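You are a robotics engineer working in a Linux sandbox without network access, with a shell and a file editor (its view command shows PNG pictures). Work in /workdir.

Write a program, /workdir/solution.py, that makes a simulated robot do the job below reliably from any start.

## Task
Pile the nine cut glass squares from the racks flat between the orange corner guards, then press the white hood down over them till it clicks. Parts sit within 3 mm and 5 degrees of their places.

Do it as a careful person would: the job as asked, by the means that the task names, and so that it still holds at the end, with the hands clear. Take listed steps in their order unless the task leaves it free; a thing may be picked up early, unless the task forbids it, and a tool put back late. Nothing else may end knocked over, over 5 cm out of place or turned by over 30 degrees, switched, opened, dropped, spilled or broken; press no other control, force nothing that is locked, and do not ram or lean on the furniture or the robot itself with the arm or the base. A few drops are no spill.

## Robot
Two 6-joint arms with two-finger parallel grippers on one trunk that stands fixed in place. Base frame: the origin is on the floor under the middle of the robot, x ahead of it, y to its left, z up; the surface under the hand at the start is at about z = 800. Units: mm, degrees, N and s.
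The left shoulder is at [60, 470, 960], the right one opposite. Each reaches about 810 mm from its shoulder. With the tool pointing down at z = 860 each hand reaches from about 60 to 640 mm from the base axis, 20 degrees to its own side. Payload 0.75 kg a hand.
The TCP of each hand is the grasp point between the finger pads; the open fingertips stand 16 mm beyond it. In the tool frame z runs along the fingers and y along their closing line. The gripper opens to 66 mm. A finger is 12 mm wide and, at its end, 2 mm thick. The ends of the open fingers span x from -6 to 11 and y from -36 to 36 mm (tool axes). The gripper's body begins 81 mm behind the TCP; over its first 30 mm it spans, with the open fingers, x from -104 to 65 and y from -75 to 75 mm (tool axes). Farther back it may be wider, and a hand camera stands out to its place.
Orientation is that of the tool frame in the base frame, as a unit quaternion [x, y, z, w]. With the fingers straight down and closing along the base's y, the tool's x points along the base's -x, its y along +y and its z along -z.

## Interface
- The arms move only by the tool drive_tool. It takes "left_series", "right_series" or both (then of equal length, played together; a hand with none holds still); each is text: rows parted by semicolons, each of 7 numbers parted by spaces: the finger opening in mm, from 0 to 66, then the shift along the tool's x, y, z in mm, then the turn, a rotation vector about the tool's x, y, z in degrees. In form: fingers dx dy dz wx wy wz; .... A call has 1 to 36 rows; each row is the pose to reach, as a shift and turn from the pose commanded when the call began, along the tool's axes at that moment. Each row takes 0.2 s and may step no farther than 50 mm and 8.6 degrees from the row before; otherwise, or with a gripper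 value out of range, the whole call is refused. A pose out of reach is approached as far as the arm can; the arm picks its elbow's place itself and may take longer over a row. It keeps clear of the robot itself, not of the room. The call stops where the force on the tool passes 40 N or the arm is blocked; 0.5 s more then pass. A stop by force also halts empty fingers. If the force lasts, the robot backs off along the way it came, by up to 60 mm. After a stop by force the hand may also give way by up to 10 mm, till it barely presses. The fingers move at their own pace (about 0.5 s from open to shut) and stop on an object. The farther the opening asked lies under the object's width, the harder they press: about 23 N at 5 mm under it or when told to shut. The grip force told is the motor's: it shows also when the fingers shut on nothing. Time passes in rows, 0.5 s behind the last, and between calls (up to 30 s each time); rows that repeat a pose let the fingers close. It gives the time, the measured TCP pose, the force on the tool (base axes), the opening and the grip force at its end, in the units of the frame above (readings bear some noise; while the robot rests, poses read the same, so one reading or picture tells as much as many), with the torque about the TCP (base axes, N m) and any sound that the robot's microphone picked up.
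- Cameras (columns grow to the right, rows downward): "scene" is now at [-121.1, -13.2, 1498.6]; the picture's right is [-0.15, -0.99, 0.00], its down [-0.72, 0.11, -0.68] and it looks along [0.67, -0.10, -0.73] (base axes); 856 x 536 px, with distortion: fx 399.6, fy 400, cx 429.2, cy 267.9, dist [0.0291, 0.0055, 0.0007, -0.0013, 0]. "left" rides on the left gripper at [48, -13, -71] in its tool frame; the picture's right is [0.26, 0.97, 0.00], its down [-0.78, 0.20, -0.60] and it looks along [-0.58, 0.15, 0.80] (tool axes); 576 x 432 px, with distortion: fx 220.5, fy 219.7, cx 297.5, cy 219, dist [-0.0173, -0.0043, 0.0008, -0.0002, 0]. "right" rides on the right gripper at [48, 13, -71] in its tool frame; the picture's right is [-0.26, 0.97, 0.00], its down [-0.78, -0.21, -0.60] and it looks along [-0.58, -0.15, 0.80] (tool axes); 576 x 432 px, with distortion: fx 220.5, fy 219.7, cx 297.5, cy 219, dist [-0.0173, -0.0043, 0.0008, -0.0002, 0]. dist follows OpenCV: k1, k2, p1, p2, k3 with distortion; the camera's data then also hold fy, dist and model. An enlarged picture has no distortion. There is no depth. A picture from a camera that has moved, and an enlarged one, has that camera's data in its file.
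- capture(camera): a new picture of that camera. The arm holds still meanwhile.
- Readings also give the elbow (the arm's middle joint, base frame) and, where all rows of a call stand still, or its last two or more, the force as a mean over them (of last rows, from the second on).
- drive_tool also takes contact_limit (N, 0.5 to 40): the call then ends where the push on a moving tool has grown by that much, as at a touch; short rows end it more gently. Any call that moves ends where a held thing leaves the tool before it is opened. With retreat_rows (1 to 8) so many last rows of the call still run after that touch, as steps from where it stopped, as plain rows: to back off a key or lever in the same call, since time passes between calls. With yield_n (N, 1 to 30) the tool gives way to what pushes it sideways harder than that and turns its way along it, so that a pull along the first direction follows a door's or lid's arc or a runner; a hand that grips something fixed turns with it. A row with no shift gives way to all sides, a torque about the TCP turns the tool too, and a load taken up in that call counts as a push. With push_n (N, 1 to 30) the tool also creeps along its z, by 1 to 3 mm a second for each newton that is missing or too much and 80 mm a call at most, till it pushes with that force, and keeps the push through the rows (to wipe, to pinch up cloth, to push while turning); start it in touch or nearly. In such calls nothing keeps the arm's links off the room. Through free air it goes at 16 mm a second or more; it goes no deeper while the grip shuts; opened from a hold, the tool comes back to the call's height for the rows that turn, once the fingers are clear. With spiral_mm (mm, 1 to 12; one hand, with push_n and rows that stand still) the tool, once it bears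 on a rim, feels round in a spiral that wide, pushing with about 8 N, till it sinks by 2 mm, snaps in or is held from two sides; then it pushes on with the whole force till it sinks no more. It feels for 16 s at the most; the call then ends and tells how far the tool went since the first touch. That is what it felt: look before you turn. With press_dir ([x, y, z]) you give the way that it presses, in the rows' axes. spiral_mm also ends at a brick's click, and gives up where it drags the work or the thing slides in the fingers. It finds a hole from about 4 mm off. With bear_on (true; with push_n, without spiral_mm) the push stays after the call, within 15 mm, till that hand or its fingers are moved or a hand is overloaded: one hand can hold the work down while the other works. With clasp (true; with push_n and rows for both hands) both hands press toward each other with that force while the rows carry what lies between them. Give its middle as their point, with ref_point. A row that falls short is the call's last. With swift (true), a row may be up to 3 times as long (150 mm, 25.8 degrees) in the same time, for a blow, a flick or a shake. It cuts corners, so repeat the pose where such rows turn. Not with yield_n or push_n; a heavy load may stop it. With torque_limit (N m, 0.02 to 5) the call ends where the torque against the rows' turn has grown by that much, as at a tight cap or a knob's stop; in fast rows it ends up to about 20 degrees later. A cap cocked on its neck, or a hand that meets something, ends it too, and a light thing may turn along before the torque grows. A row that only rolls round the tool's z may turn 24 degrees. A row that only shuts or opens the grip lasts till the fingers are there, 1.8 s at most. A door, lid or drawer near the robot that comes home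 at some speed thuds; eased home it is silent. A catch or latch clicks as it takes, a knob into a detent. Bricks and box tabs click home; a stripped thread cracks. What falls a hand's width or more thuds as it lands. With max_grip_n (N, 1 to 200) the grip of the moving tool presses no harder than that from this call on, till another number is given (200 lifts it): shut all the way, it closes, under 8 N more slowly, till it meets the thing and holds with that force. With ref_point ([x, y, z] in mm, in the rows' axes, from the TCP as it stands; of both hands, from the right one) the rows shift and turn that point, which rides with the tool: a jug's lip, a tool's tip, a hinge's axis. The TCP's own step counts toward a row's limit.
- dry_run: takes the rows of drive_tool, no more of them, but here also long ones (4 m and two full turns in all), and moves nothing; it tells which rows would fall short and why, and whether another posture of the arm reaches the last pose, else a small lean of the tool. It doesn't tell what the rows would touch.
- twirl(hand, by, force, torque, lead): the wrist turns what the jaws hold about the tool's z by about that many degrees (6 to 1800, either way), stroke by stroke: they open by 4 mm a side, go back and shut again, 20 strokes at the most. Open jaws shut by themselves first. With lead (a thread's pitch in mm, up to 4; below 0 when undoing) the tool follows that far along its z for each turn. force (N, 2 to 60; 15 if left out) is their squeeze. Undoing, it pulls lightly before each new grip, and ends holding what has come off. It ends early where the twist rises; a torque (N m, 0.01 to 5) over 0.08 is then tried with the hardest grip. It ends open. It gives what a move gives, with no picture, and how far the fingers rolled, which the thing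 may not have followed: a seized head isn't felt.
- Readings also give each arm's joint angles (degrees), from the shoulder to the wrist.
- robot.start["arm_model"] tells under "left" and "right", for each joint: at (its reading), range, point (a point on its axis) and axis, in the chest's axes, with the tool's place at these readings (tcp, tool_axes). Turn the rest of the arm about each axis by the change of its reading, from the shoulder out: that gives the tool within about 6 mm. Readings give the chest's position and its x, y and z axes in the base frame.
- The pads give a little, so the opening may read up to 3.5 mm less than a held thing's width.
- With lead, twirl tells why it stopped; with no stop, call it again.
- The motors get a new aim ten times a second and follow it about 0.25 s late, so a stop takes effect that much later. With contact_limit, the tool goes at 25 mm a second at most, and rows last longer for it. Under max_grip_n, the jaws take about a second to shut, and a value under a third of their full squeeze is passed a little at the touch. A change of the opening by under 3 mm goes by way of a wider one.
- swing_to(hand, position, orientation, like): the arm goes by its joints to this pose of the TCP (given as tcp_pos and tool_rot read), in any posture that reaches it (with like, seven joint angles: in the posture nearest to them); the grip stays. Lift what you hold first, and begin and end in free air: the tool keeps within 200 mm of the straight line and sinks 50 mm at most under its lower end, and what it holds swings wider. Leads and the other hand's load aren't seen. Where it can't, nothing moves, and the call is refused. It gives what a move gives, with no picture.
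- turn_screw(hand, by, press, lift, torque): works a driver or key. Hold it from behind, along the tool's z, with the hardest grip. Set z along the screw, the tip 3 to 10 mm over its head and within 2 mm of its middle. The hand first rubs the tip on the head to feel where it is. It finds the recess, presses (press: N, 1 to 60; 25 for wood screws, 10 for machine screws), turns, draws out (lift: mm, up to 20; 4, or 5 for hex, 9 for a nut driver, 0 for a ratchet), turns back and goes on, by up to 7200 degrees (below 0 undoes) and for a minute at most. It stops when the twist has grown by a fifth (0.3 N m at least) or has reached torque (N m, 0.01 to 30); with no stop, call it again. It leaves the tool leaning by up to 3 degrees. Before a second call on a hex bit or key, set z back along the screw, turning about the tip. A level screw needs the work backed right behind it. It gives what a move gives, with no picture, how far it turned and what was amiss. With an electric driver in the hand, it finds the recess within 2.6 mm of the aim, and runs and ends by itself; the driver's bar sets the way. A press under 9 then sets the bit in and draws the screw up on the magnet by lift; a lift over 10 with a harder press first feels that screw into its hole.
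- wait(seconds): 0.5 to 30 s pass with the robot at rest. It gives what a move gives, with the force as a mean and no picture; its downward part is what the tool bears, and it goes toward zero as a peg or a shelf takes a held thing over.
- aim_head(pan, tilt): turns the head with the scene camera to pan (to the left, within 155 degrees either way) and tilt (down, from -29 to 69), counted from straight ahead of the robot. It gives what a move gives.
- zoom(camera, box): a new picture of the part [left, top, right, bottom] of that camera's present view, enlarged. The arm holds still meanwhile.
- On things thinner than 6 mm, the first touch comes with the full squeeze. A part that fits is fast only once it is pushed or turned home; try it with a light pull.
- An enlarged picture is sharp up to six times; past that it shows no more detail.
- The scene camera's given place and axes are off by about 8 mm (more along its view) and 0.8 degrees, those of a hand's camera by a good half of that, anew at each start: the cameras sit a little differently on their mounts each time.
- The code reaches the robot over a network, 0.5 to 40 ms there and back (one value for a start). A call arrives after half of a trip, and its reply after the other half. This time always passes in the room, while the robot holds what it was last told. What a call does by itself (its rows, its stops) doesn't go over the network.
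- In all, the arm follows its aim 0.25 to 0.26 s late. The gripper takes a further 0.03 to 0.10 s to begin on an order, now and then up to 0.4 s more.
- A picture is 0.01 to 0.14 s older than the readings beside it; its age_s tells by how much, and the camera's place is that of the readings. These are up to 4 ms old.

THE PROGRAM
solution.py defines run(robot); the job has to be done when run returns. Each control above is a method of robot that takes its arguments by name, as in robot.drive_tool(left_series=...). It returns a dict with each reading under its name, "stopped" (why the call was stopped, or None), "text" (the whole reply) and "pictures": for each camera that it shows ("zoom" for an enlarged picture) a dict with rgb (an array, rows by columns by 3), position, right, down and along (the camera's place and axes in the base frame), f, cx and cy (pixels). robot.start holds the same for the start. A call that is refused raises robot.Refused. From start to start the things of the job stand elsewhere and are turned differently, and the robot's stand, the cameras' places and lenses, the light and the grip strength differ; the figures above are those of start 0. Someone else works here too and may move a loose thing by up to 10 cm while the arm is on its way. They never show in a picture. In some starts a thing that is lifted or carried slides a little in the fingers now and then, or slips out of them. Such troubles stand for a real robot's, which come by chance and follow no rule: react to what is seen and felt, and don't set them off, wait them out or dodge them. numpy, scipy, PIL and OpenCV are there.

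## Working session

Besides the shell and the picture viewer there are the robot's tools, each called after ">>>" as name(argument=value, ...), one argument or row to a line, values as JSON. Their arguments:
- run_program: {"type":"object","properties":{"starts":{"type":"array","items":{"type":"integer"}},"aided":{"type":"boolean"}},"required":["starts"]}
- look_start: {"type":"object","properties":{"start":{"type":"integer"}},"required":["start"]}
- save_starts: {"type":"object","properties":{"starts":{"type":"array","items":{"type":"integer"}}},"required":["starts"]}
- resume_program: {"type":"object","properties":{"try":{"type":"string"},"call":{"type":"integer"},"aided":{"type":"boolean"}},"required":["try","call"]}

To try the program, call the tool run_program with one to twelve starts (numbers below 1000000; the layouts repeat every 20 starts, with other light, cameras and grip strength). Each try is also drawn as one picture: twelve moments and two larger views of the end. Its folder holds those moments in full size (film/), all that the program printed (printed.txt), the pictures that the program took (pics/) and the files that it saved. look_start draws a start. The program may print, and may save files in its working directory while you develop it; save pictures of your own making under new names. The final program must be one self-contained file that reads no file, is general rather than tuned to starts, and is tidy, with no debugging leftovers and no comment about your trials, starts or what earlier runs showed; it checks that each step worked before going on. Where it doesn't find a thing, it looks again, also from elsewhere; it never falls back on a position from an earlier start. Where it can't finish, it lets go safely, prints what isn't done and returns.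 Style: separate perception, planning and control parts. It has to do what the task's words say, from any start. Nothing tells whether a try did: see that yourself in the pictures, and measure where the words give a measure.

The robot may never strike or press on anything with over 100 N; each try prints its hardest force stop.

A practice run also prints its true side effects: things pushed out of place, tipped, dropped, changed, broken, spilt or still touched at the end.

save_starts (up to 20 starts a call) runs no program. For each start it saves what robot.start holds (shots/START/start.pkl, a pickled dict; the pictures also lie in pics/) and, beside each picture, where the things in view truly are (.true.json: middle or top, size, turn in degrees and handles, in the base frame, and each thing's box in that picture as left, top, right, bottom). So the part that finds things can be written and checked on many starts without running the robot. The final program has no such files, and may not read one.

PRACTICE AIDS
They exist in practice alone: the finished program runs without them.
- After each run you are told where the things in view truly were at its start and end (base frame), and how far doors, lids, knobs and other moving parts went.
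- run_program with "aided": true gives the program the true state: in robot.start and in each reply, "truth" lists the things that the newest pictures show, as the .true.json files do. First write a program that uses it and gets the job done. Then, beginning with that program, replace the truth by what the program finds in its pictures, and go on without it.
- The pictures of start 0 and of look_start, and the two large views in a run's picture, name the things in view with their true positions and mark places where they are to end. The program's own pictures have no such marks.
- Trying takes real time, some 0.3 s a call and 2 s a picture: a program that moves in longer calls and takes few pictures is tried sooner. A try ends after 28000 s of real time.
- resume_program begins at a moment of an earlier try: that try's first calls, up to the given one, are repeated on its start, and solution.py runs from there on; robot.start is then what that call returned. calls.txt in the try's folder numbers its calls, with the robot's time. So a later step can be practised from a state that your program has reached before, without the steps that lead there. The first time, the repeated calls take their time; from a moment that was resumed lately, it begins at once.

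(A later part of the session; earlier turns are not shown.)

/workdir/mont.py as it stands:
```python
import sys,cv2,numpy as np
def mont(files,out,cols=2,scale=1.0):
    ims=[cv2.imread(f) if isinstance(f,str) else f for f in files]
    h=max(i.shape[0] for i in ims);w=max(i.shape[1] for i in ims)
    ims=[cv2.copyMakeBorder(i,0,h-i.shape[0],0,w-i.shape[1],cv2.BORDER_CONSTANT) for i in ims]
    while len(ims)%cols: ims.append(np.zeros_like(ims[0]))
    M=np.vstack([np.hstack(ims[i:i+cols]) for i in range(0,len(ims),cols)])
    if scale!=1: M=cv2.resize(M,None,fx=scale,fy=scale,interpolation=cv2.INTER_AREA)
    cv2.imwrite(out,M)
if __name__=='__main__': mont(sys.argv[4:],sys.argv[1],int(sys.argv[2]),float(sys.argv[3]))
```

View /workdir/pics/m.png

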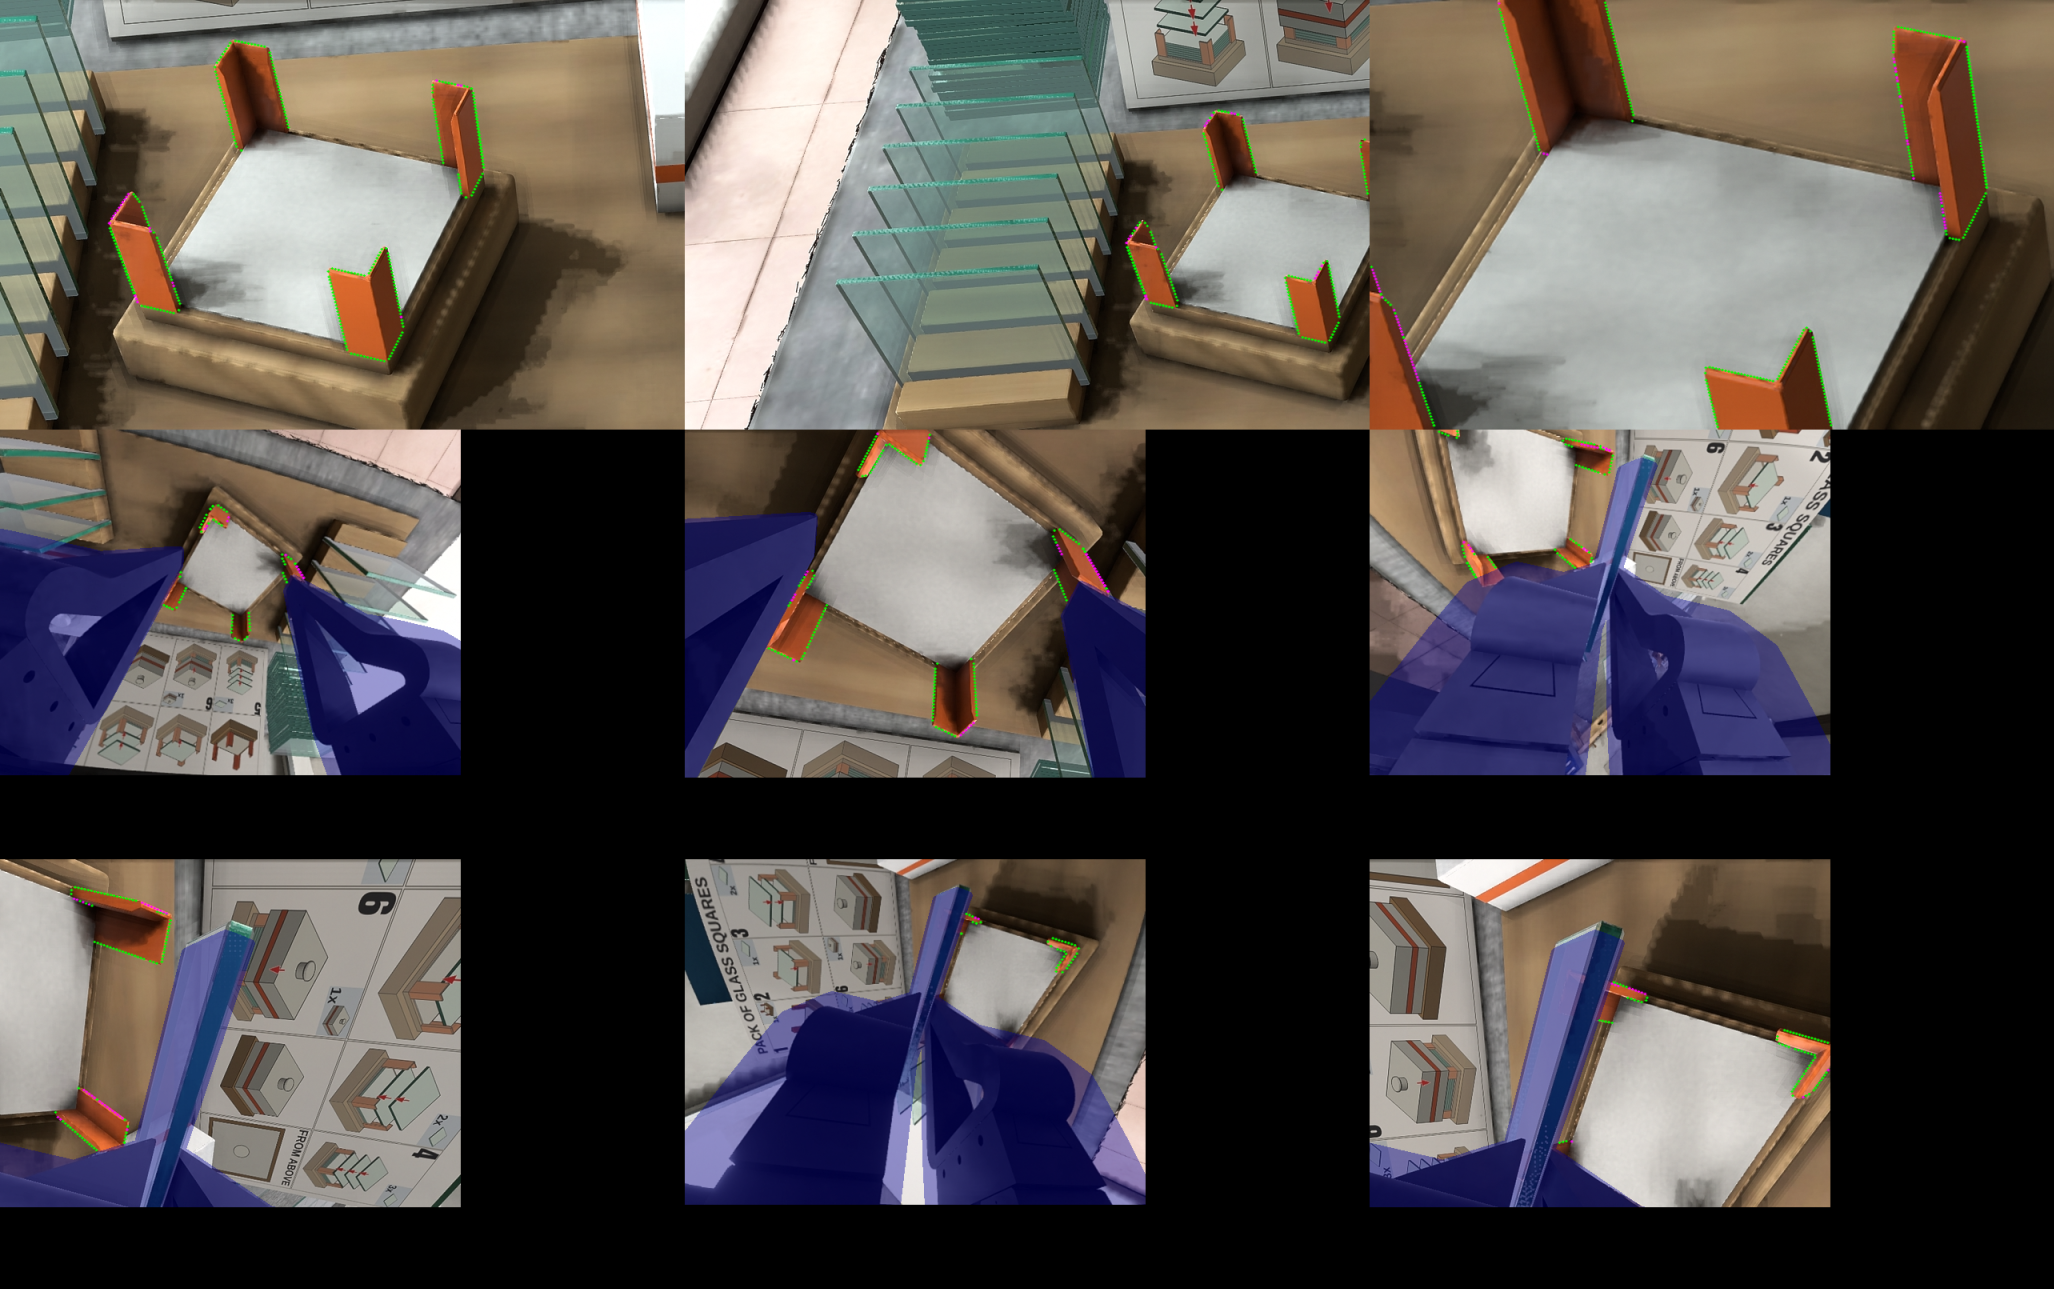

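```bash
cd /workdir; ls; cat build.sh; cat src/a_geometry.py
```

```text
build.sh
crop.py
dev
fit0.py
mont.py
pics
runs
shots
sol.py
solution.py
src
start0
tab.py
#!/bin/bash
cd /workdir/src
python3 - <<'P'
import glob
open('/workdir/sol.py','w').write('\n\n\n'.join(open(f).read().strip('\n') for f in sorted(glob.glob('[a-z]_*.py')))+'\n')
P
"""Pile nine glass squares between the corner guards and press the hood over them.

The file has four parts: shapes and dimensions, perception, planning, control.
Lengths are in mm and angles in degrees; a pose is a 4 x 4 matrix.
"""
import itertools
from collections import namedtuple

import cv2
import numpy as np
from scipy.spatial import ConvexHull
from scipy.spatial.transform import Rotation

# =============================================================================
# Shapes and dimensions
# =============================================================================

UP = np.array([0.0, 0.0, 1.0])


def pose(rotation=None, position=(0, 0, 0)):
    matrix = np.eye(4)
    if rotation is not None:
        matrix[:3, :3] = rotation
    matrix[:3, 3] = position
    return matrix


def shift(x=0.0, y=0.0, z=0.0):
    return pose(position=(x, y, z))


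def turn(axis, angle):
    """The pose that turns by an angle about the axis 'x', 'y' or 'z'."""
    i, j = {"x": (1, 2), "y": (2, 0), "z": (0, 1)}[axis]
    c, s = np.cos(np.radians(angle)), np.sin(np.radians(angle))
    matrix = np.eye(4)
    matrix[i, i], matrix[i, j], matrix[j, i], matrix[j, j] = c, -s, s, c
    return matrix


def inverse(matrix):
    rotation = matrix[:3, :3].T
    return pose(rotation, -rotation @ matrix[:3, 3])


def apply(matrix, points):
    return np.asarray(points, float) @ matrix[:3, :3].T + matrix[:3, 3]


def to_step(matrix):
    """A pose as six numbers: the shift and the rotation vector."""
    return np.r_[matrix[:3, 3], Rotation.from_matrix(matrix[:3, :3]).as_rotvec(degrees=True)]


def from_step(step):
    step = np.asarray(step, float)
    return pose(Rotation.from_rotvec(step[3:], degrees=True).as_matrix(), step[:3])


def gap(a, b):
    """Distance and angle between two poses."""
    step = to_step(inverse(a) @ b)
    return np.linalg.norm(step[:3]), np.linalg.norm(step[3:])


def heading(matrix):
    return np.degrees(np.arctan2(matrix[1, 0], matrix[0, 0]))


def unit(vectors):
    return vectors / (np.linalg.norm(vectors, axis=-1, keepdims=True) + 1e-12)


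class Solid:
    """A convex body, given by its corners."""

    def __init__(self, corners):
        self.corners = np.asarray(corners, float)
        hull = ConvexHull(self.corners)
        self.planes = hull.equations
        edges = [(*np.delete(hull.simplices[face], k), face, other)
                 for face, others in enumerate(hull.neighbors) for k, other in enumerate(others)
                 if face < other and self.planes[face, :3] @ self.planes[other, :3] < 0.999]
        self.edges = np.array(edges)

    def seen_edges(self, eye, creases):
        """The end points of the outline as seen from the eye, with the creases within it if asked."""
        front = self.planes[:, :3] @ eye + self.planes[:, 3] > 0
        a, b = front[self.edges[:, 2]], front[self.edges[:, 3]]
        return self.corners[self.edges[(a | b) if creases else (a != b), :2]]

    def meets(self, eye, points, reach):
        """Whether the rays from the eye meet the body within reach times their way to the points."""
        rate = (points - eye) @ self.planes[:, :3].T
        cross = -(self.planes[:, :3] @ eye + self.planes[:, 3]) / np.where(rate == 0, 1e-9, rate)
        enter = np.where(rate < 0, cross, 0).max(axis=1)
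        leave = np.where(rate >= 0, cross, reach).min(axis=1)
        return enter < np.minimum(leave, reach)


def box(x, y, z):
    return Solid(list(itertools.product(x, y, z)))


def both(half):
    return -half, half


BOARD_Z = 809.0

# A pane's frame: origin in the middle of its upper edge face, x along that edge, z down the pane.
PANE_SIDE, PANE_THICK, PANE_COUNT = 109.0, 5.0, 9
STRIP_HALF = 2.3
PANE_TOP = 117.0          # of a pane in its slot, over the board
SLOT_PITCH = 36.0
RACK_TOP = 28.0

# The base's frame: origin in the middle of its underside, z up.
PLINTH_HALF, PLINTH_TOP = 71.0, 32.0
GUARD_FOOT, GUARD_TOP = 42.0, 98.0
GUARD_INNER, GUARD_OUTER, GUARD_END = 55.7, 59.7, 41.7
PAD_TOP = 44.5

# The hood's frame: origin in the middle of its rim, z up.
HOOD_HALF, HOOD_TOP, KNOB_TOP, KNOB_RADIUS = 63.5, 69.5, 91.5, 15.0
STRIPE = (22.0, 34.0)

FINGER_TIP = 16.0
# Sections through a finger: z, the span in x, and the span outward from half the opening.
FINGER_WEDGE = ((FINGER_TIP, (-2.0, 7.9), (0.0, 1.4)), (-30.0, (-17.3, 17.3), (3.9, 20.6)))
FINGER_ROOT = ((-30.0, (-17.3, 19.0), (3.9, 21.0)), (-42.0, (-21.0, 27.0), (5.0, 25.0)),
               (-55.0, (-24.0, 29.0), (6.0, 27.0)), (-81.0, (-20.0, 22.0), (6.0, 28.0)))
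```

```bash
cd /workdir; cat src/b_perception.py
```

```text
# =============================================================================
# Perception
# =============================================================================

# How the inside of an edge differs from its outside.
RED, GREEN, LIGHT, ANY = range(4)

Part = namedtuple("Part", "solid cue creases keep", defaults=(False, None))
Model = namedtuple("Model", "parts opaque", defaults=((),))
Edges = namedtuple("Edges", "point along outward cue part")
Fit = namedtuple("Fit", "pose step support found doubt")


class Picture:
    """A camera's picture with its lens, and a mask of what is in the way."""

    def __init__(self, shot):
        self.rgb = np.asarray(shot["rgb"], np.float32)
        self.size = np.array(self.rgb.shape[1::-1])
        self.focal = np.array([shot["f"], shot.get("fy", shot["f"])], float)
        self.centre = np.array([shot["cx"], shot["cy"]], float)
        self.dist = np.array(shot.get("dist", np.zeros(5)), float)
        axes = np.column_stack([shot["right"], shot["down"], shot["along"]])
        self.pose = pose(Rotation.from_matrix(axes).as_matrix(), shot["position"])
        self.clear = np.ones(self.rgb.shape[:2], np.uint8)
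        red, green, _ = cv2.split(cv2.GaussianBlur(self.rgb, (0, 0), 0.6))
        redness = (red - green) / (red + green + 16)
        lightness = 0.4 * np.log(cv2.GaussianBlur(self.rgb.min(axis=2), (0, 0), 0.6) + 25)
        self.tone = np.dstack([redness, lightness])
        self._slopes = {}

    def project(self, points):
        """Pixels of points given in the camera's frame."""
        depth = np.maximum(points[..., 2], 5.0)
        x, y = points[..., 0] / depth, points[..., 1] / depth
        if self.dist.any():
            k1, k2, p1, p2, k3 = self.dist
            r2 = np.minimum(x * x + y * y, 4.0)
            radial = 1 + r2 * (k1 + r2 * (k2 + r2 * k3))
            x, y = (x * radial + 2 * p1 * x * y + p2 * (r2 + 2 * x * x),
                    y * radial + p1 * (r2 + 2 * y * y) + 2 * p2 * x * y)
        return np.stack([x, y], axis=-1) * self.focal + self.centre

    def cover(self, solids, placed, margin=3):
        """Mask out these bodies; placed is their pose in the camera's frame."""
        for solid in solids:
            ends = apply(placed, solid.corners[solid.edges[:, :2]])
            points = np.linspace(ends[:, 0], ends[:, 1], 8).reshape(-1, 3)
            points = points[points[:, 2] > 6]
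            if len(points) > 2:
                outline = cv2.convexHull(np.clip(self.project(points), -2e4, 2e4).astype(np.int32))
                cv2.fillConvexPoly(self.clear, outline, 0)
                cv2.polylines(self.clear, [outline], True, 0, 2 * margin)
        self._slopes.clear()

    def lookup(self, layer, pixels):
        """A layer's values at these pixels, and zero outside the picture."""
        x, y = np.rint(pixels[..., 0]).astype(int), np.rint(pixels[..., 1]).astype(int)
        inside = (x > 1) & (x < self.size[0] - 2) & (y > 1) & (y < self.size[1] - 2)
        values = layer[np.where(inside, y, 0), np.where(inside, x, 0)]
        return values * (inside if values.ndim == inside.ndim else inside[..., None])

    def slopes(self, blur):
        """The steps in redness and lightness along x and y, at this blur."""
        if blur not in self._slopes:
            tone = cv2.GaussianBlur(self.tone, (0, 0), blur)
            steps = np.dstack([np.gradient(tone, axis=1), np.gradient(tone, axis=0)])
            self._slopes[blur] = steps * (2.5 * blur * self.clear[..., None]).astype(np.float32)
        return self._slopes[blur]


def edge_strength(steps, cue):
    """How well outward steps in redness and lightness agree with each edge's cue."""
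    red, light = steps[..., 0], steps[..., 1]
    return np.select([cue == RED, cue == GREEN, cue == LIGHT], [-red, red, -light], np.hypot(red, light))


def model_edges(model, picture, placed, spacing):
    """Points on the model's edges that show when it has this pose in the camera's frame."""
    eye = inverse(placed)[:3, 3]
    pixel = lambda points: np.linalg.norm(points - eye, axis=-1) / picture.focal[0]
    found = []
    for index, part in enumerate(model.parts):
        ends = part.solid.seen_edges(eye, part.creases)
        seen = picture.project(apply(placed, ends))
        length = np.minimum(np.linalg.norm(seen[:, 1] - seen[:, 0], axis=1), 900)
        count = np.where(length > 3.5, np.maximum((length - 3) // spacing, 1), 0).astype(int)
        which = np.repeat(np.arange(len(ends)), count)
        share = (np.arange(count.sum()) - np.repeat(np.cumsum(count) - count, count) + 1) / (count[which] + 1)
        a, b = ends[which, 0], ends[which, 1]
        weight = share * pixel(a) / (share * pixel(a) + (1 - share) * pixel(b))
        point = a + (b - a) * weight[:, None]
        outward = unit(np.cross(b - a, point - eye))
        outward *= np.sign(np.sum(outward * (point - part.solid.corners.mean(axis=0)), axis=1))[:, None]
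        keep = np.ones(len(point), bool) if part.keep is None else part.keep(point)
        found.append([v[keep] for v in (point, unit(b - a), outward, np.full(len(point), part.cue),
                                        np.full(len(point), index))])
    edges = Edges(*map(np.concatenate, zip(*found)))
    beside = edges.point + edges.outward * (2.0 * pixel(edges.point))[:, None]
    keep = np.ones(len(beside), bool)
    for part in model.parts:
        if part.cue in (RED, GREEN):
            keep &= ~((edges.cue == part.cue) & part.solid.meets(eye, beside, 9.0))
    for solid in model.opaque:
        keep &= ~solid.meets(eye, edges.point, 0.999)
    return Edges(*(values[keep] for values in edges))


def edge_pixels(edges, picture, placed):
    """Where the edges lie in the picture, and their outward normals there."""
    at, ahead, out = (picture.project(apply(placed, edges.point + 0.1 * way))
                      for way in (0, edges.along, edges.outward))
    normal = unit(ahead - at)[:, ::-1] * (1, -1)
    return at, normal * np.sign(np.sum(normal * (out - at), axis=1))[:, None]


def measure_edges(picture, at, normal, cue, reach):
    """For each edge point, the way along its normal to the likeliest edge, and that edge's strength."""
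    way = np.arange(-reach - 1.5, reach + 1.6, 0.5)
    profile = 0
    for aside in (-1, 0, 1):
        grid = (at + aside * normal[:, ::-1] * (1, -1))[:, None] + normal[:, None] * way[:, None]
        profile = profile + cv2.remap(picture.tone, grid.astype(np.float32), None, cv2.INTER_LINEAR,
                                      borderMode=cv2.BORDER_REPLICATE) / 3
    strength = edge_strength(profile[:, 4:] - profile[:, :-4], cue[:, None])
    before, middle, after, way = strength[:, :-2], strength[:, 1:-1], strength[:, 2:], way[3:-3]
    peaks = np.where((middle >= before) & (middle > after), np.maximum(middle, 0), 0)
    best = np.argmax(np.sqrt(peaks) / (1 + (way / reach) ** 2), axis=1)
    before, middle, after, peak = (v[np.arange(len(at)), best] for v in (before, middle, after, peaks))
    nudge = np.clip(0.5 * (before - after) / np.minimum(before - 2 * middle + after, -1e-6), -0.5, 0.5)
    return way[best] + 0.5 * nudge, peak


class Search:
    """Finds a model's pose in a picture, as outer @ from_step(step) @ inner in the camera's frame.

    spread tells how far each of the step's six numbers is expected to be off.
    """

    FAINT = 0.025

    def __init__(self, picture, model, outer, inner, spread):
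        self.picture, self.model, self.outer, self.inner = picture, model, outer, inner
        self.spread = np.maximum(np.asarray(spread, float), 1e-3)

    def placed(self, step):
        return self.outer @ from_step(step) @ self.inner

    def rate(self, steps, edges, normal, blur):
        """The mean edge strength under the model for many steps at once."""
        turns = Rotation.from_rotvec(steps[:, 3:], degrees=True).as_matrix()
        points = apply(self.inner, edges.point) @ turns.transpose(0, 2, 1) + steps[:, None, :3]
        slopes = self.picture.lookup(self.picture.slopes(blur), self.picture.project(apply(self.outer, points)))
        outward = slopes[..., :2] * normal[:, :1] + slopes[..., 2:] * normal[:, 1:]
        strength = np.maximum(edge_strength(outward, edges.cue), 0)
        doubt = np.mean((steps / self.spread) ** 2, axis=1)
        return np.mean(strength / (strength + 0.12), axis=1) * (1 - 0.02 * doubt)

    def candidates(self, count):
        """Likely steps, by a random search from coarse to fine."""
        random = np.random.default_rng(0)
        edges = model_edges(self.model, self.picture, self.placed(np.zeros(6)), 4)
        at, normal = edge_pixels(edges, self.picture, self.placed(np.zeros(6)))
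        near = np.flatnonzero(np.all((at > -30) & (at < self.picture.size + 30), axis=1))
        if len(near) < 8:
            return []
        chosen = near[np.linspace(0, len(near) - 1, min(len(near), 140)).astype(int)]
        edges, normal = Edges(*(values[chosen] for values in edges)), normal[chosen]
        steps = 1.2 * random.normal(size=(4000, 6)) * self.spread
        steps = steps[np.argsort(-self.rate(steps, edges, normal, 4.0))[:16]]
        for blur, scale in ((4.0, 0.4), (2.5, 0.25), (2.5, 0.15), (1.5, 0.08)):
            trials = steps[:, None] + scale * random.normal(size=(len(steps), 80, 6)) * self.spread
            trials[:, 0] = steps
            rating = self.rate(trials.reshape(-1, 6), edges, normal, blur).reshape(len(steps), -1)
            steps = trials[np.arange(len(steps)), rating.argmax(axis=1)]
        return steps[np.argsort(-rating.max(axis=1))[:count]]

    def refine(self, step, reaches=(7, 5, 3.5, 2.5, 2.5)):
        """Robust least squares on the edges near the model's."""
        picture, prior = self.picture, np.diag(self.spread ** -2)
        for reach in reaches:
            edges = model_edges(self.model, picture, self.placed(step), 4)
            at, normal = edge_pixels(edges, picture, self.placed(step))
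            shown = picture.lookup(picture.clear, at) > 0
            if shown.sum() < 8:
                return Fit(self.placed(step), step, 0.0, np.zeros(len(self.model.parts), int), np.diag(self.spread ** 2))
            edges, at, normal = Edges(*(values[shown] for values in edges)), at[shown], normal[shown]
            offset, strength = measure_edges(picture, at, normal, edges.cue, reach)
            moves = np.column_stack([
                np.sum((picture.project(apply(self.placed(step + 0.01 * axis), edges.point)) - at) * normal, axis=1)
                for axis in np.eye(6)]) / 0.01
            trust = np.where(strength > self.FAINT, strength / (strength + 0.06), 0)
            change = np.zeros(6)
            for scale in np.linspace(reach / 2, max(reach / 5, 0.6), 5):
                weight = trust / (1 + ((offset - moves @ change) / scale) ** 2) ** 2
                normal_matrix = moves.T @ (moves * weight[:, None]) + prior
                change = np.linalg.solve(normal_matrix, moves.T @ (weight * offset) - prior @ step)
            step = step + change
        agree = (trust > 0) & (np.abs(offset - moves @ change) < 1.2)
        self.last = edges, at, normal, offset, agree, weight
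        return Fit(self.placed(step), step, agree.mean(), np.bincount(edges.part[agree], minlength=len(self.model.parts)),
                   np.linalg.inv(normal_matrix))

    def best(self, tries=4):
        fits = [self.refine(step) for step in [np.zeros(6), *(self.candidates(tries) if tries else [])]]
        return max(fits, key=lambda fit: fit.found.sum() * fit.support - np.sum((fit.step / self.spread) ** 2))


# ---- Models of the things ----------------------------------------------------

def guard_legs():
    section = [(GUARD_INNER, GUARD_FOOT), (GUARD_OUTER, GUARD_FOOT), (GUARD_OUTER, GUARD_TOP - 2),
               (GUARD_OUTER - 0.7, GUARD_TOP), (GUARD_OUTER - 1.5, GUARD_TOP), (GUARD_INNER, GUARD_TOP - 7)]
    return [Solid(apply(turn("z", angle), [(x, side * y, z) for x, z in section for y in (GUARD_END, x)]))
            for angle in (0, 90, 180, 270) for side in (1, -1)]


def pile_top(count):
    return PAD_TOP + PANE_THICK * count


def base_model(count):
    """The guards, with so many panes between them."""
    pile = box(both(GUARD_INNER - 0.7), both(GUARD_INNER - 0.7), (0, pile_top(count)))
    return Model([Part(leg, RED) for leg in guard_legs()], [pile])


def finger_wedge(side, opening):
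    return Solid([(x, side * (opening / 2 + y), z) for z, xs, ys in FINGER_WEDGE for x in xs for y in ys])


def finger_bodies(side, opening):
    """One whole finger with its slide, as convex pieces in the tool's frame."""
    return [Solid([(x, side * (opening / 2 + y), z) for z, xs, ys in sections for x in xs for y in ys])
            for sections in (FINGER_WEDGE, FINGER_ROOT)]


def finger_model(opening):
    return Model([Part(finger_wedge(side, opening), ANY, True, lambda p: p[:, 2] > -24) for side in (-1, 1)])


def pane_body():
    return box(both(PANE_SIDE / 2), both(PANE_THICK / 2), (0, PANE_SIDE))


def pane_strip(y=0.0):
    """A pane's green upper edge face."""
    return box(both(PANE_SIDE / 2), (y - STRIP_HALF, y + STRIP_HALF), (-0.01, 0))


def pane_model():
    return Model([Part(pane_strip(), GREEN), Part(pane_body(), ANY, False, lambda p: p[:, 2] > 1)])


def rack_model(offsets):
    """The upper edges of panes that stand at these distances from the frame's origin."""
    return Model([Part(pane_strip(y), GREEN) for y in offsets])


def hood_model():
    body = box(both(HOOD_HALF), both(HOOD_HALF), (0, HOOD_TOP))
    knob = Solid([(KNOB_RADIUS * np.cos(a), KNOB_RADIUS * np.sin(a), z)
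                  for a in np.arange(8) * np.pi / 4 for z in (HOOD_TOP, KNOB_TOP)])
    face = [(HOOD_HALF + d, y, z) for d in (0.01, 0.02) for y in both(HOOD_HALF - 1) for z in STRIPE]
    along = lambda p: np.abs(p[:, 2] - np.mean(STRIPE)) > 0.49 * (STRIPE[1] - STRIPE[0])
    stripes = [Part(Solid(apply(turn("z", angle), face)), RED, False, along) for angle in (0, 90, 180, 270)]
    return Model([Part(body, ANY, True, lambda p: p[:, 2] > 1), *stripes], [body, knob])
```

```bash
cd /workdir; cat dev/util.py dev/lib0.py; cat dev/t3.py; ls runs
```

```text
import sys,json,pickle,glob,time,os
sys.path.insert(0,'/workdir')
import sol
from sol import *
from mont import mont
np.set_printoptions(precision=2,suppress=True,linewidth=170)
def load(f):
    d=json.load(open(f.replace('.png','.json'))); d['rgb']=cv2.imread(f)[:,:,::-1].copy(); return Picture(d)
def start(s): return pickle.load(open(f'/workdir/shots/{s}/start.pkl','rb'))
def layout(s):
    T={}
    for c in ['scene','left','right']:
        for t in json.load(open(f'/workdir/shots/{s%20}/pics/000_{c}.true.json'))['things']: T[(t['name'],tuple(t['centre']))]=t
    return list(T.values())
def tpose(s,name):
    t=[t for t in layout(s) if name in t['name']][0]
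    return shift(*t['centre'][:2],809)@turn('z',t['yaw'])
def draw(S,fit,scale=1,im=None):
    S.last=None; S.refine(fit.step,(2.5,))
    if im is None:
        im=S.picture.rgb[:,:,::-1].astype(np.uint8).copy(); im[S.picture.clear==0]=(im[S.picture.clear==0]*.6+np.array([60,0,0])).astype(np.uint8)
        im=cv2.resize(im,None,fx=scale,fy=scale,interpolation=cv2.INTER_CUBIC)
    if S.last:
        e,at,n,off,ag,w=S.last
        for p,a in zip(at,ag): cv2.circle(im,tuple(np.rint(((p+.5)*scale-.5)*8).astype(int)),8,(0,255,0) if a else (255,0,255),-1,cv2.LINE_AA,3)
    return im
MOUNT={h:pose(Rotation.from_matrix(np.array([[g*.2588,.9659,0],[-.78,g*.205,-.6],[-.58,g*.15,.8]]).T).as_matrix(),[48,-g*13,-71]) for h,g in(('left',1),('right',-1))}
MOUNT={'left':from_step([48.1,-12.8,-71,-31.2,-23.97,72.42]),'right':from_step([48.1,12.8,-71,-25.7,-33.36,100.79])}
_m={}
def mount(s,h):
    if (s,h) not in _m:
        f=Search(Picture(start(s)['pictures'][h]),finger_model(66),inverse(MOUNT[h]),np.eye(4),[4,3,5,.4,.4,.4]).best(4); _m[s,h]=inverse(f.pose)
    return _m[s,h]
def tune(items,names,steps,rounds=3):
    # items: list of (Search, fit, model factory)
    def cost():
        c=0
        for it in items:
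            S,f,mk=it; S.model=mk(); g=S.refine(f.step,(3,2.5)); e,at,n,off,ag,w=S.last
            c+=np.mean(np.minimum(off**2,1.5**2))
        return c/len(items)
    def get(n): return eval('sol.'+n)
    def put(n,v):
        if '[' in n:
            b=n.split('[')[0]; L=list(getattr(sol,b)); L[int(n[-2])]=v; setattr(sol,b,tuple(L))
        else: setattr(sol,n,v)
    for r in range(rounds):
        for n,st in zip(names,steps):
            v=get(n); xs=np.array([-2,-1,0,1,2])*st; cs=[]
            for x in xs: put(n,v+x); cs.append(cost())
            a,b,c=np.polyfit(xs,cs,2); put(n,v+(np.clip(-b/2/a,xs[0],xs[-1]) if a>0 else xs[np.argmin(cs)]))
        for it in items: it[0].model=it[2](); it[1]=it[0].refine(it[1].step)
        print({n:round(float(get(n)),2) for n in names},round(cost(),3),np.array([it[1].support for it in items]))
import numpy as np, pickle, json, glob
from scipy.spatial.transform import Rotation as Rot
np.set_printoptions(precision=2,suppress=True,linewidth=160)
def pose(R=None,p=(0,0,0)):
    T=np.eye(4)
    if R is not None: T[:3,:3]=R
    T[:3,3]=p; return T
def inv(T): return pose(T[:3,:3].T,-T[:3,:3].T@T[:3,3])
def rx(a): return Rot.from_euler('x',a,degrees=True).as_matrix()
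def ry(a): return Rot.from_euler('y',a,degrees=True).as_matrix()
def rz(a): return Rot.from_euler('z',a,degrees=True).as_matrix()
def vec(T): return np.r_[T[:3,3],Rot.from_matrix(T[:3,:3]).as_rotvec(degrees=True)]
def unvec(v): return pose(Rot.from_rotvec(v[3:],degrees=True).as_matrix(),v[:3])
def frame(z,y):
    z=np.array(z,float);z/=np.linalg.norm(z);y=np.array(y,float);y-=z*(y@z);y/=np.linalg.norm(y)
    return np.c_[np.cross(y,z),y,z]
def diff(A,B):
    return np.r_[A[:3,3]-B[:3,3],Rot.from_matrix(A[:3,:3]@B[:3,:3].T).as_rotvec(degrees=True)]
def proj(p,X):
    d=np.array(X)-p['position']; x,y,z=d@p['right'],d@p['down'],d@p['along']
    return p['cx']+p['f']*x/z,p['cy']+p['f']*y/z
class Arm:
    def __init__(s,robot,h):
        s.r=robot;s.h=h;s.last=robot.start;s.cmd=s.meas();s.open=66
    def meas(s): return pose(Rot.from_quat(s.last[s.h+'_tool_rot']).as_matrix(),s.last[s.h+'_tcp_pos'])
    def show(s,tag=''):
        r=s.last;h=s.h
        print(tag,'t',r['time'],'stop',r['stopped'],'p',s.meas()[:3,3],'err',diff(s.meas(),s.cmd),'F',r[h+'_contact_force'],'o',r[h+'_opening'],r[h+'_finger_force'],'q',r[h+'_joint angles'],{k:v for k,v in r.items() if 'sound' in k or 'heard' in k})
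    def swing(s,T,like=None):
        k={} if like is None else dict(like=list(like))
        s.last=s.r.swing_to(hand=s.h,position=T[:3,3].tolist(),orientation=Rot.from_matrix(T[:3,:3]).as_quat().tolist(),**k); s.cmd=T.copy(); return s.last
    def rows(s,Ts,opens=None,**k):
        if opens is None: opens=[s.open]*len(Ts)
        txt=';'.join(' '.join('%.3f'%x for x in np.r_[o,vec(inv(s.cmd)@T)]) for T,o in zip(Ts,opens))
        s.last=s.r.drive_tool(**{s.h+'_series':txt},**k); s.cmd=Ts[-1].copy(); s.open=opens[-1]
        return s.last
    def go(s,T,step=20,turn=5,hold=0,**k):
        d=diff(T,s.cmd); n=max(1,int(np.ceil(max(np.linalg.norm(d[:3])/step,np.linalg.norm(d[3:])/turn))))
        Ts=[pose(Rot.from_rotvec(d[3:]*i/n,degrees=True).as_matrix()@s.cmd[:3,:3],s.cmd[:3,3]+d[:3]*i/n) for i in range(1,n+1)]+[T]*hold
        for i in range(0,len(Ts),36): s.rows(Ts[i:i+36],**k)
        return s.last
    def by(s,d,**k): return s.go(pose(s.cmd[:3,:3],s.cmd[:3,3]+d),**k)
    def grip(s,o,**k): return s.rows([s.cmd],[o],**k)
class Kin:
    def __init__(s,start,h):
        m=start['arm_model'][h]; P=np.array(m['point']); s.sg=m['axis'][0][2]
        s.o=P[1]+start['chest position']; s.l1=np.linalg.norm(P[3]-P[1]); s.l2=np.linalg.norm(P[5]-P[3]); s.l3=np.linalg.norm(np.array(m['tcp'])-P[5])
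        e=P[3]-P[1]; s.k=np.degrees(np.arccos(e[2]/s.l1))-m['at'][1]
        s.lim=np.array(m['range'])[[0,1,3,4,5,6]]
    def fk(s,q):
        A=rz(s.sg*q[0]); e=s.o+A@ry(q[1]+s.k)[:,2]*s.l1; B=A@ry(q[1]+q[2]); w=e+B[:,2]*s.l2
        R=B@rz(s.sg*q[3])@ry(q[4])@rz(s.sg*q[5]); return pose(R,w+R[:,2]*s.l3)
    def ik(s,T):
        w=T[:3,3]-T[:3,2]*s.l3-s.o; r=np.hypot(*w[:2]); d=np.linalg.norm(w)
        if d>s.l1+s.l2: return []
        ps=np.degrees(np.arctan2(w[1],w[0])); a=np.degrees(np.arctan2(r,w[2]))
        b=np.degrees(np.arccos((s.l1**2+d*d-s.l2**2)/(2*s.l1*d))); c=180-np.degrees(np.arccos((s.l1**2+s.l2**2-d*d)/(2*s.l1*s.l2)))
        q2=a-b-s.k; q3=c+s.k; M=(rz(ps)@ry(q2+q3)).T@T[:3,:3]; out=[]
        for g in (1,-1):
            q5=g*np.degrees(np.arccos(np.clip(M[2,2],-1,1))); q4=np.degrees(np.arctan2(g*M[1,2],g*M[0,2])); q6=np.degrees(np.arctan2(g*M[2,1],-g*M[2,0]))
            q=np.array([s.sg*ps,q2,q3,s.sg*q4,q5,s.sg*q6])
            if np.all(q>s.lim[:,0]) and np.all(q<s.lim[:,1]): out.append(q)
        return out
def layout(s):
    T={}
    for c in ['scene','left','right']:
        for t in json.load(open(f'/workdir/shots/{s}/pics/000_{c}.true.json'))['things']: T[(t['name'],tuple(t['centre']))]=t
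    return list(T.values())
def start(s): return pickle.load(open(f'/workdir/shots/{s}/start.pkl','rb'))
def q7(q): return [q[0],q[1],0,q[2],q[3],q[4],q[5]]
def q6(A): return np.array(A.last[A.h+'_joint angles'])[[0,1,3,4,5,6]]
def jmove(A,K,q1):
    q0=min(K.ik(A.cmd),key=lambda q:np.abs(q-q6(A)).sum())
    for n in range(2,200):
        Ts=[K.fk(q0+(q1-q0)*i/n) for i in range(n+1)]
        D=np.array([diff(a,b) for a,b in zip(Ts[1:],Ts)])
        if np.linalg.norm(D[:,:3],axis=1).max()<30 and np.linalg.norm(D[:,3:],axis=1).max()<8: break
    for i in range(1,n+1,36): A.rows(Ts[i:i+36])
from util import *
R='/workdir/runs/'
items=[]
B=tpose(1,'base')
for f,op in [('003_start1/pics/004_zoom',None),('003_start1/pics/006_zoom',None),('004_start1/pics/005_zoom',None),('004_start1/pics/019_left',66),('004_start1/pics/020_zoom',66),('007_start1/pics/020_left',4.5),('007_start1/pics/021_zoom',4.5),('007_start1/pics/028_left',4.5),('007_start1/pics/029_zoom',4.5)]:
    p=load(R+f+'.png'); t=time.time()
    if op:
        M=mount(1,'left'); tool=p.pose@inverse(MOUNT['left'])
        for side in(-1,1): p.cover(finger_bodies(side,op),inverse(M))
        if op<10: p.cover([pane_body()],inverse(M)@shift(0,0,-4))
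        S=Search(p,base_model(0),inverse(M),inverse(tool)@B,[6,6,6,2,2,2])
    else:
        S=Search(p,base_model(0),inverse(p.pose)@B@shift(0,0,70),shift(0,0,-70),[8,8,8,1,1,1])
    fit=S.best(); print(f,fit.step,round(fit.support,2),fit.found,np.sqrt(np.diag(fit.doubt)),round(time.time()-t,2))
    items.append([S,fit,lambda:base_model(0)])
tune(items,['GUARD_INNER','GUARD_OUTER','GUARD_END','GUARD_FOOT','PAD_TOP'],[.15,.15,.15,.3,.3])
for S,f,_ in items: print(f.step)
mont([draw(S,f) for S,f,_ in items],'/workdir/pics/m.png',3,.8)
002_start1
003_start1
004_start1
005_start1
006_start1
007_start1
008_start4
009_start4
010_start4
```

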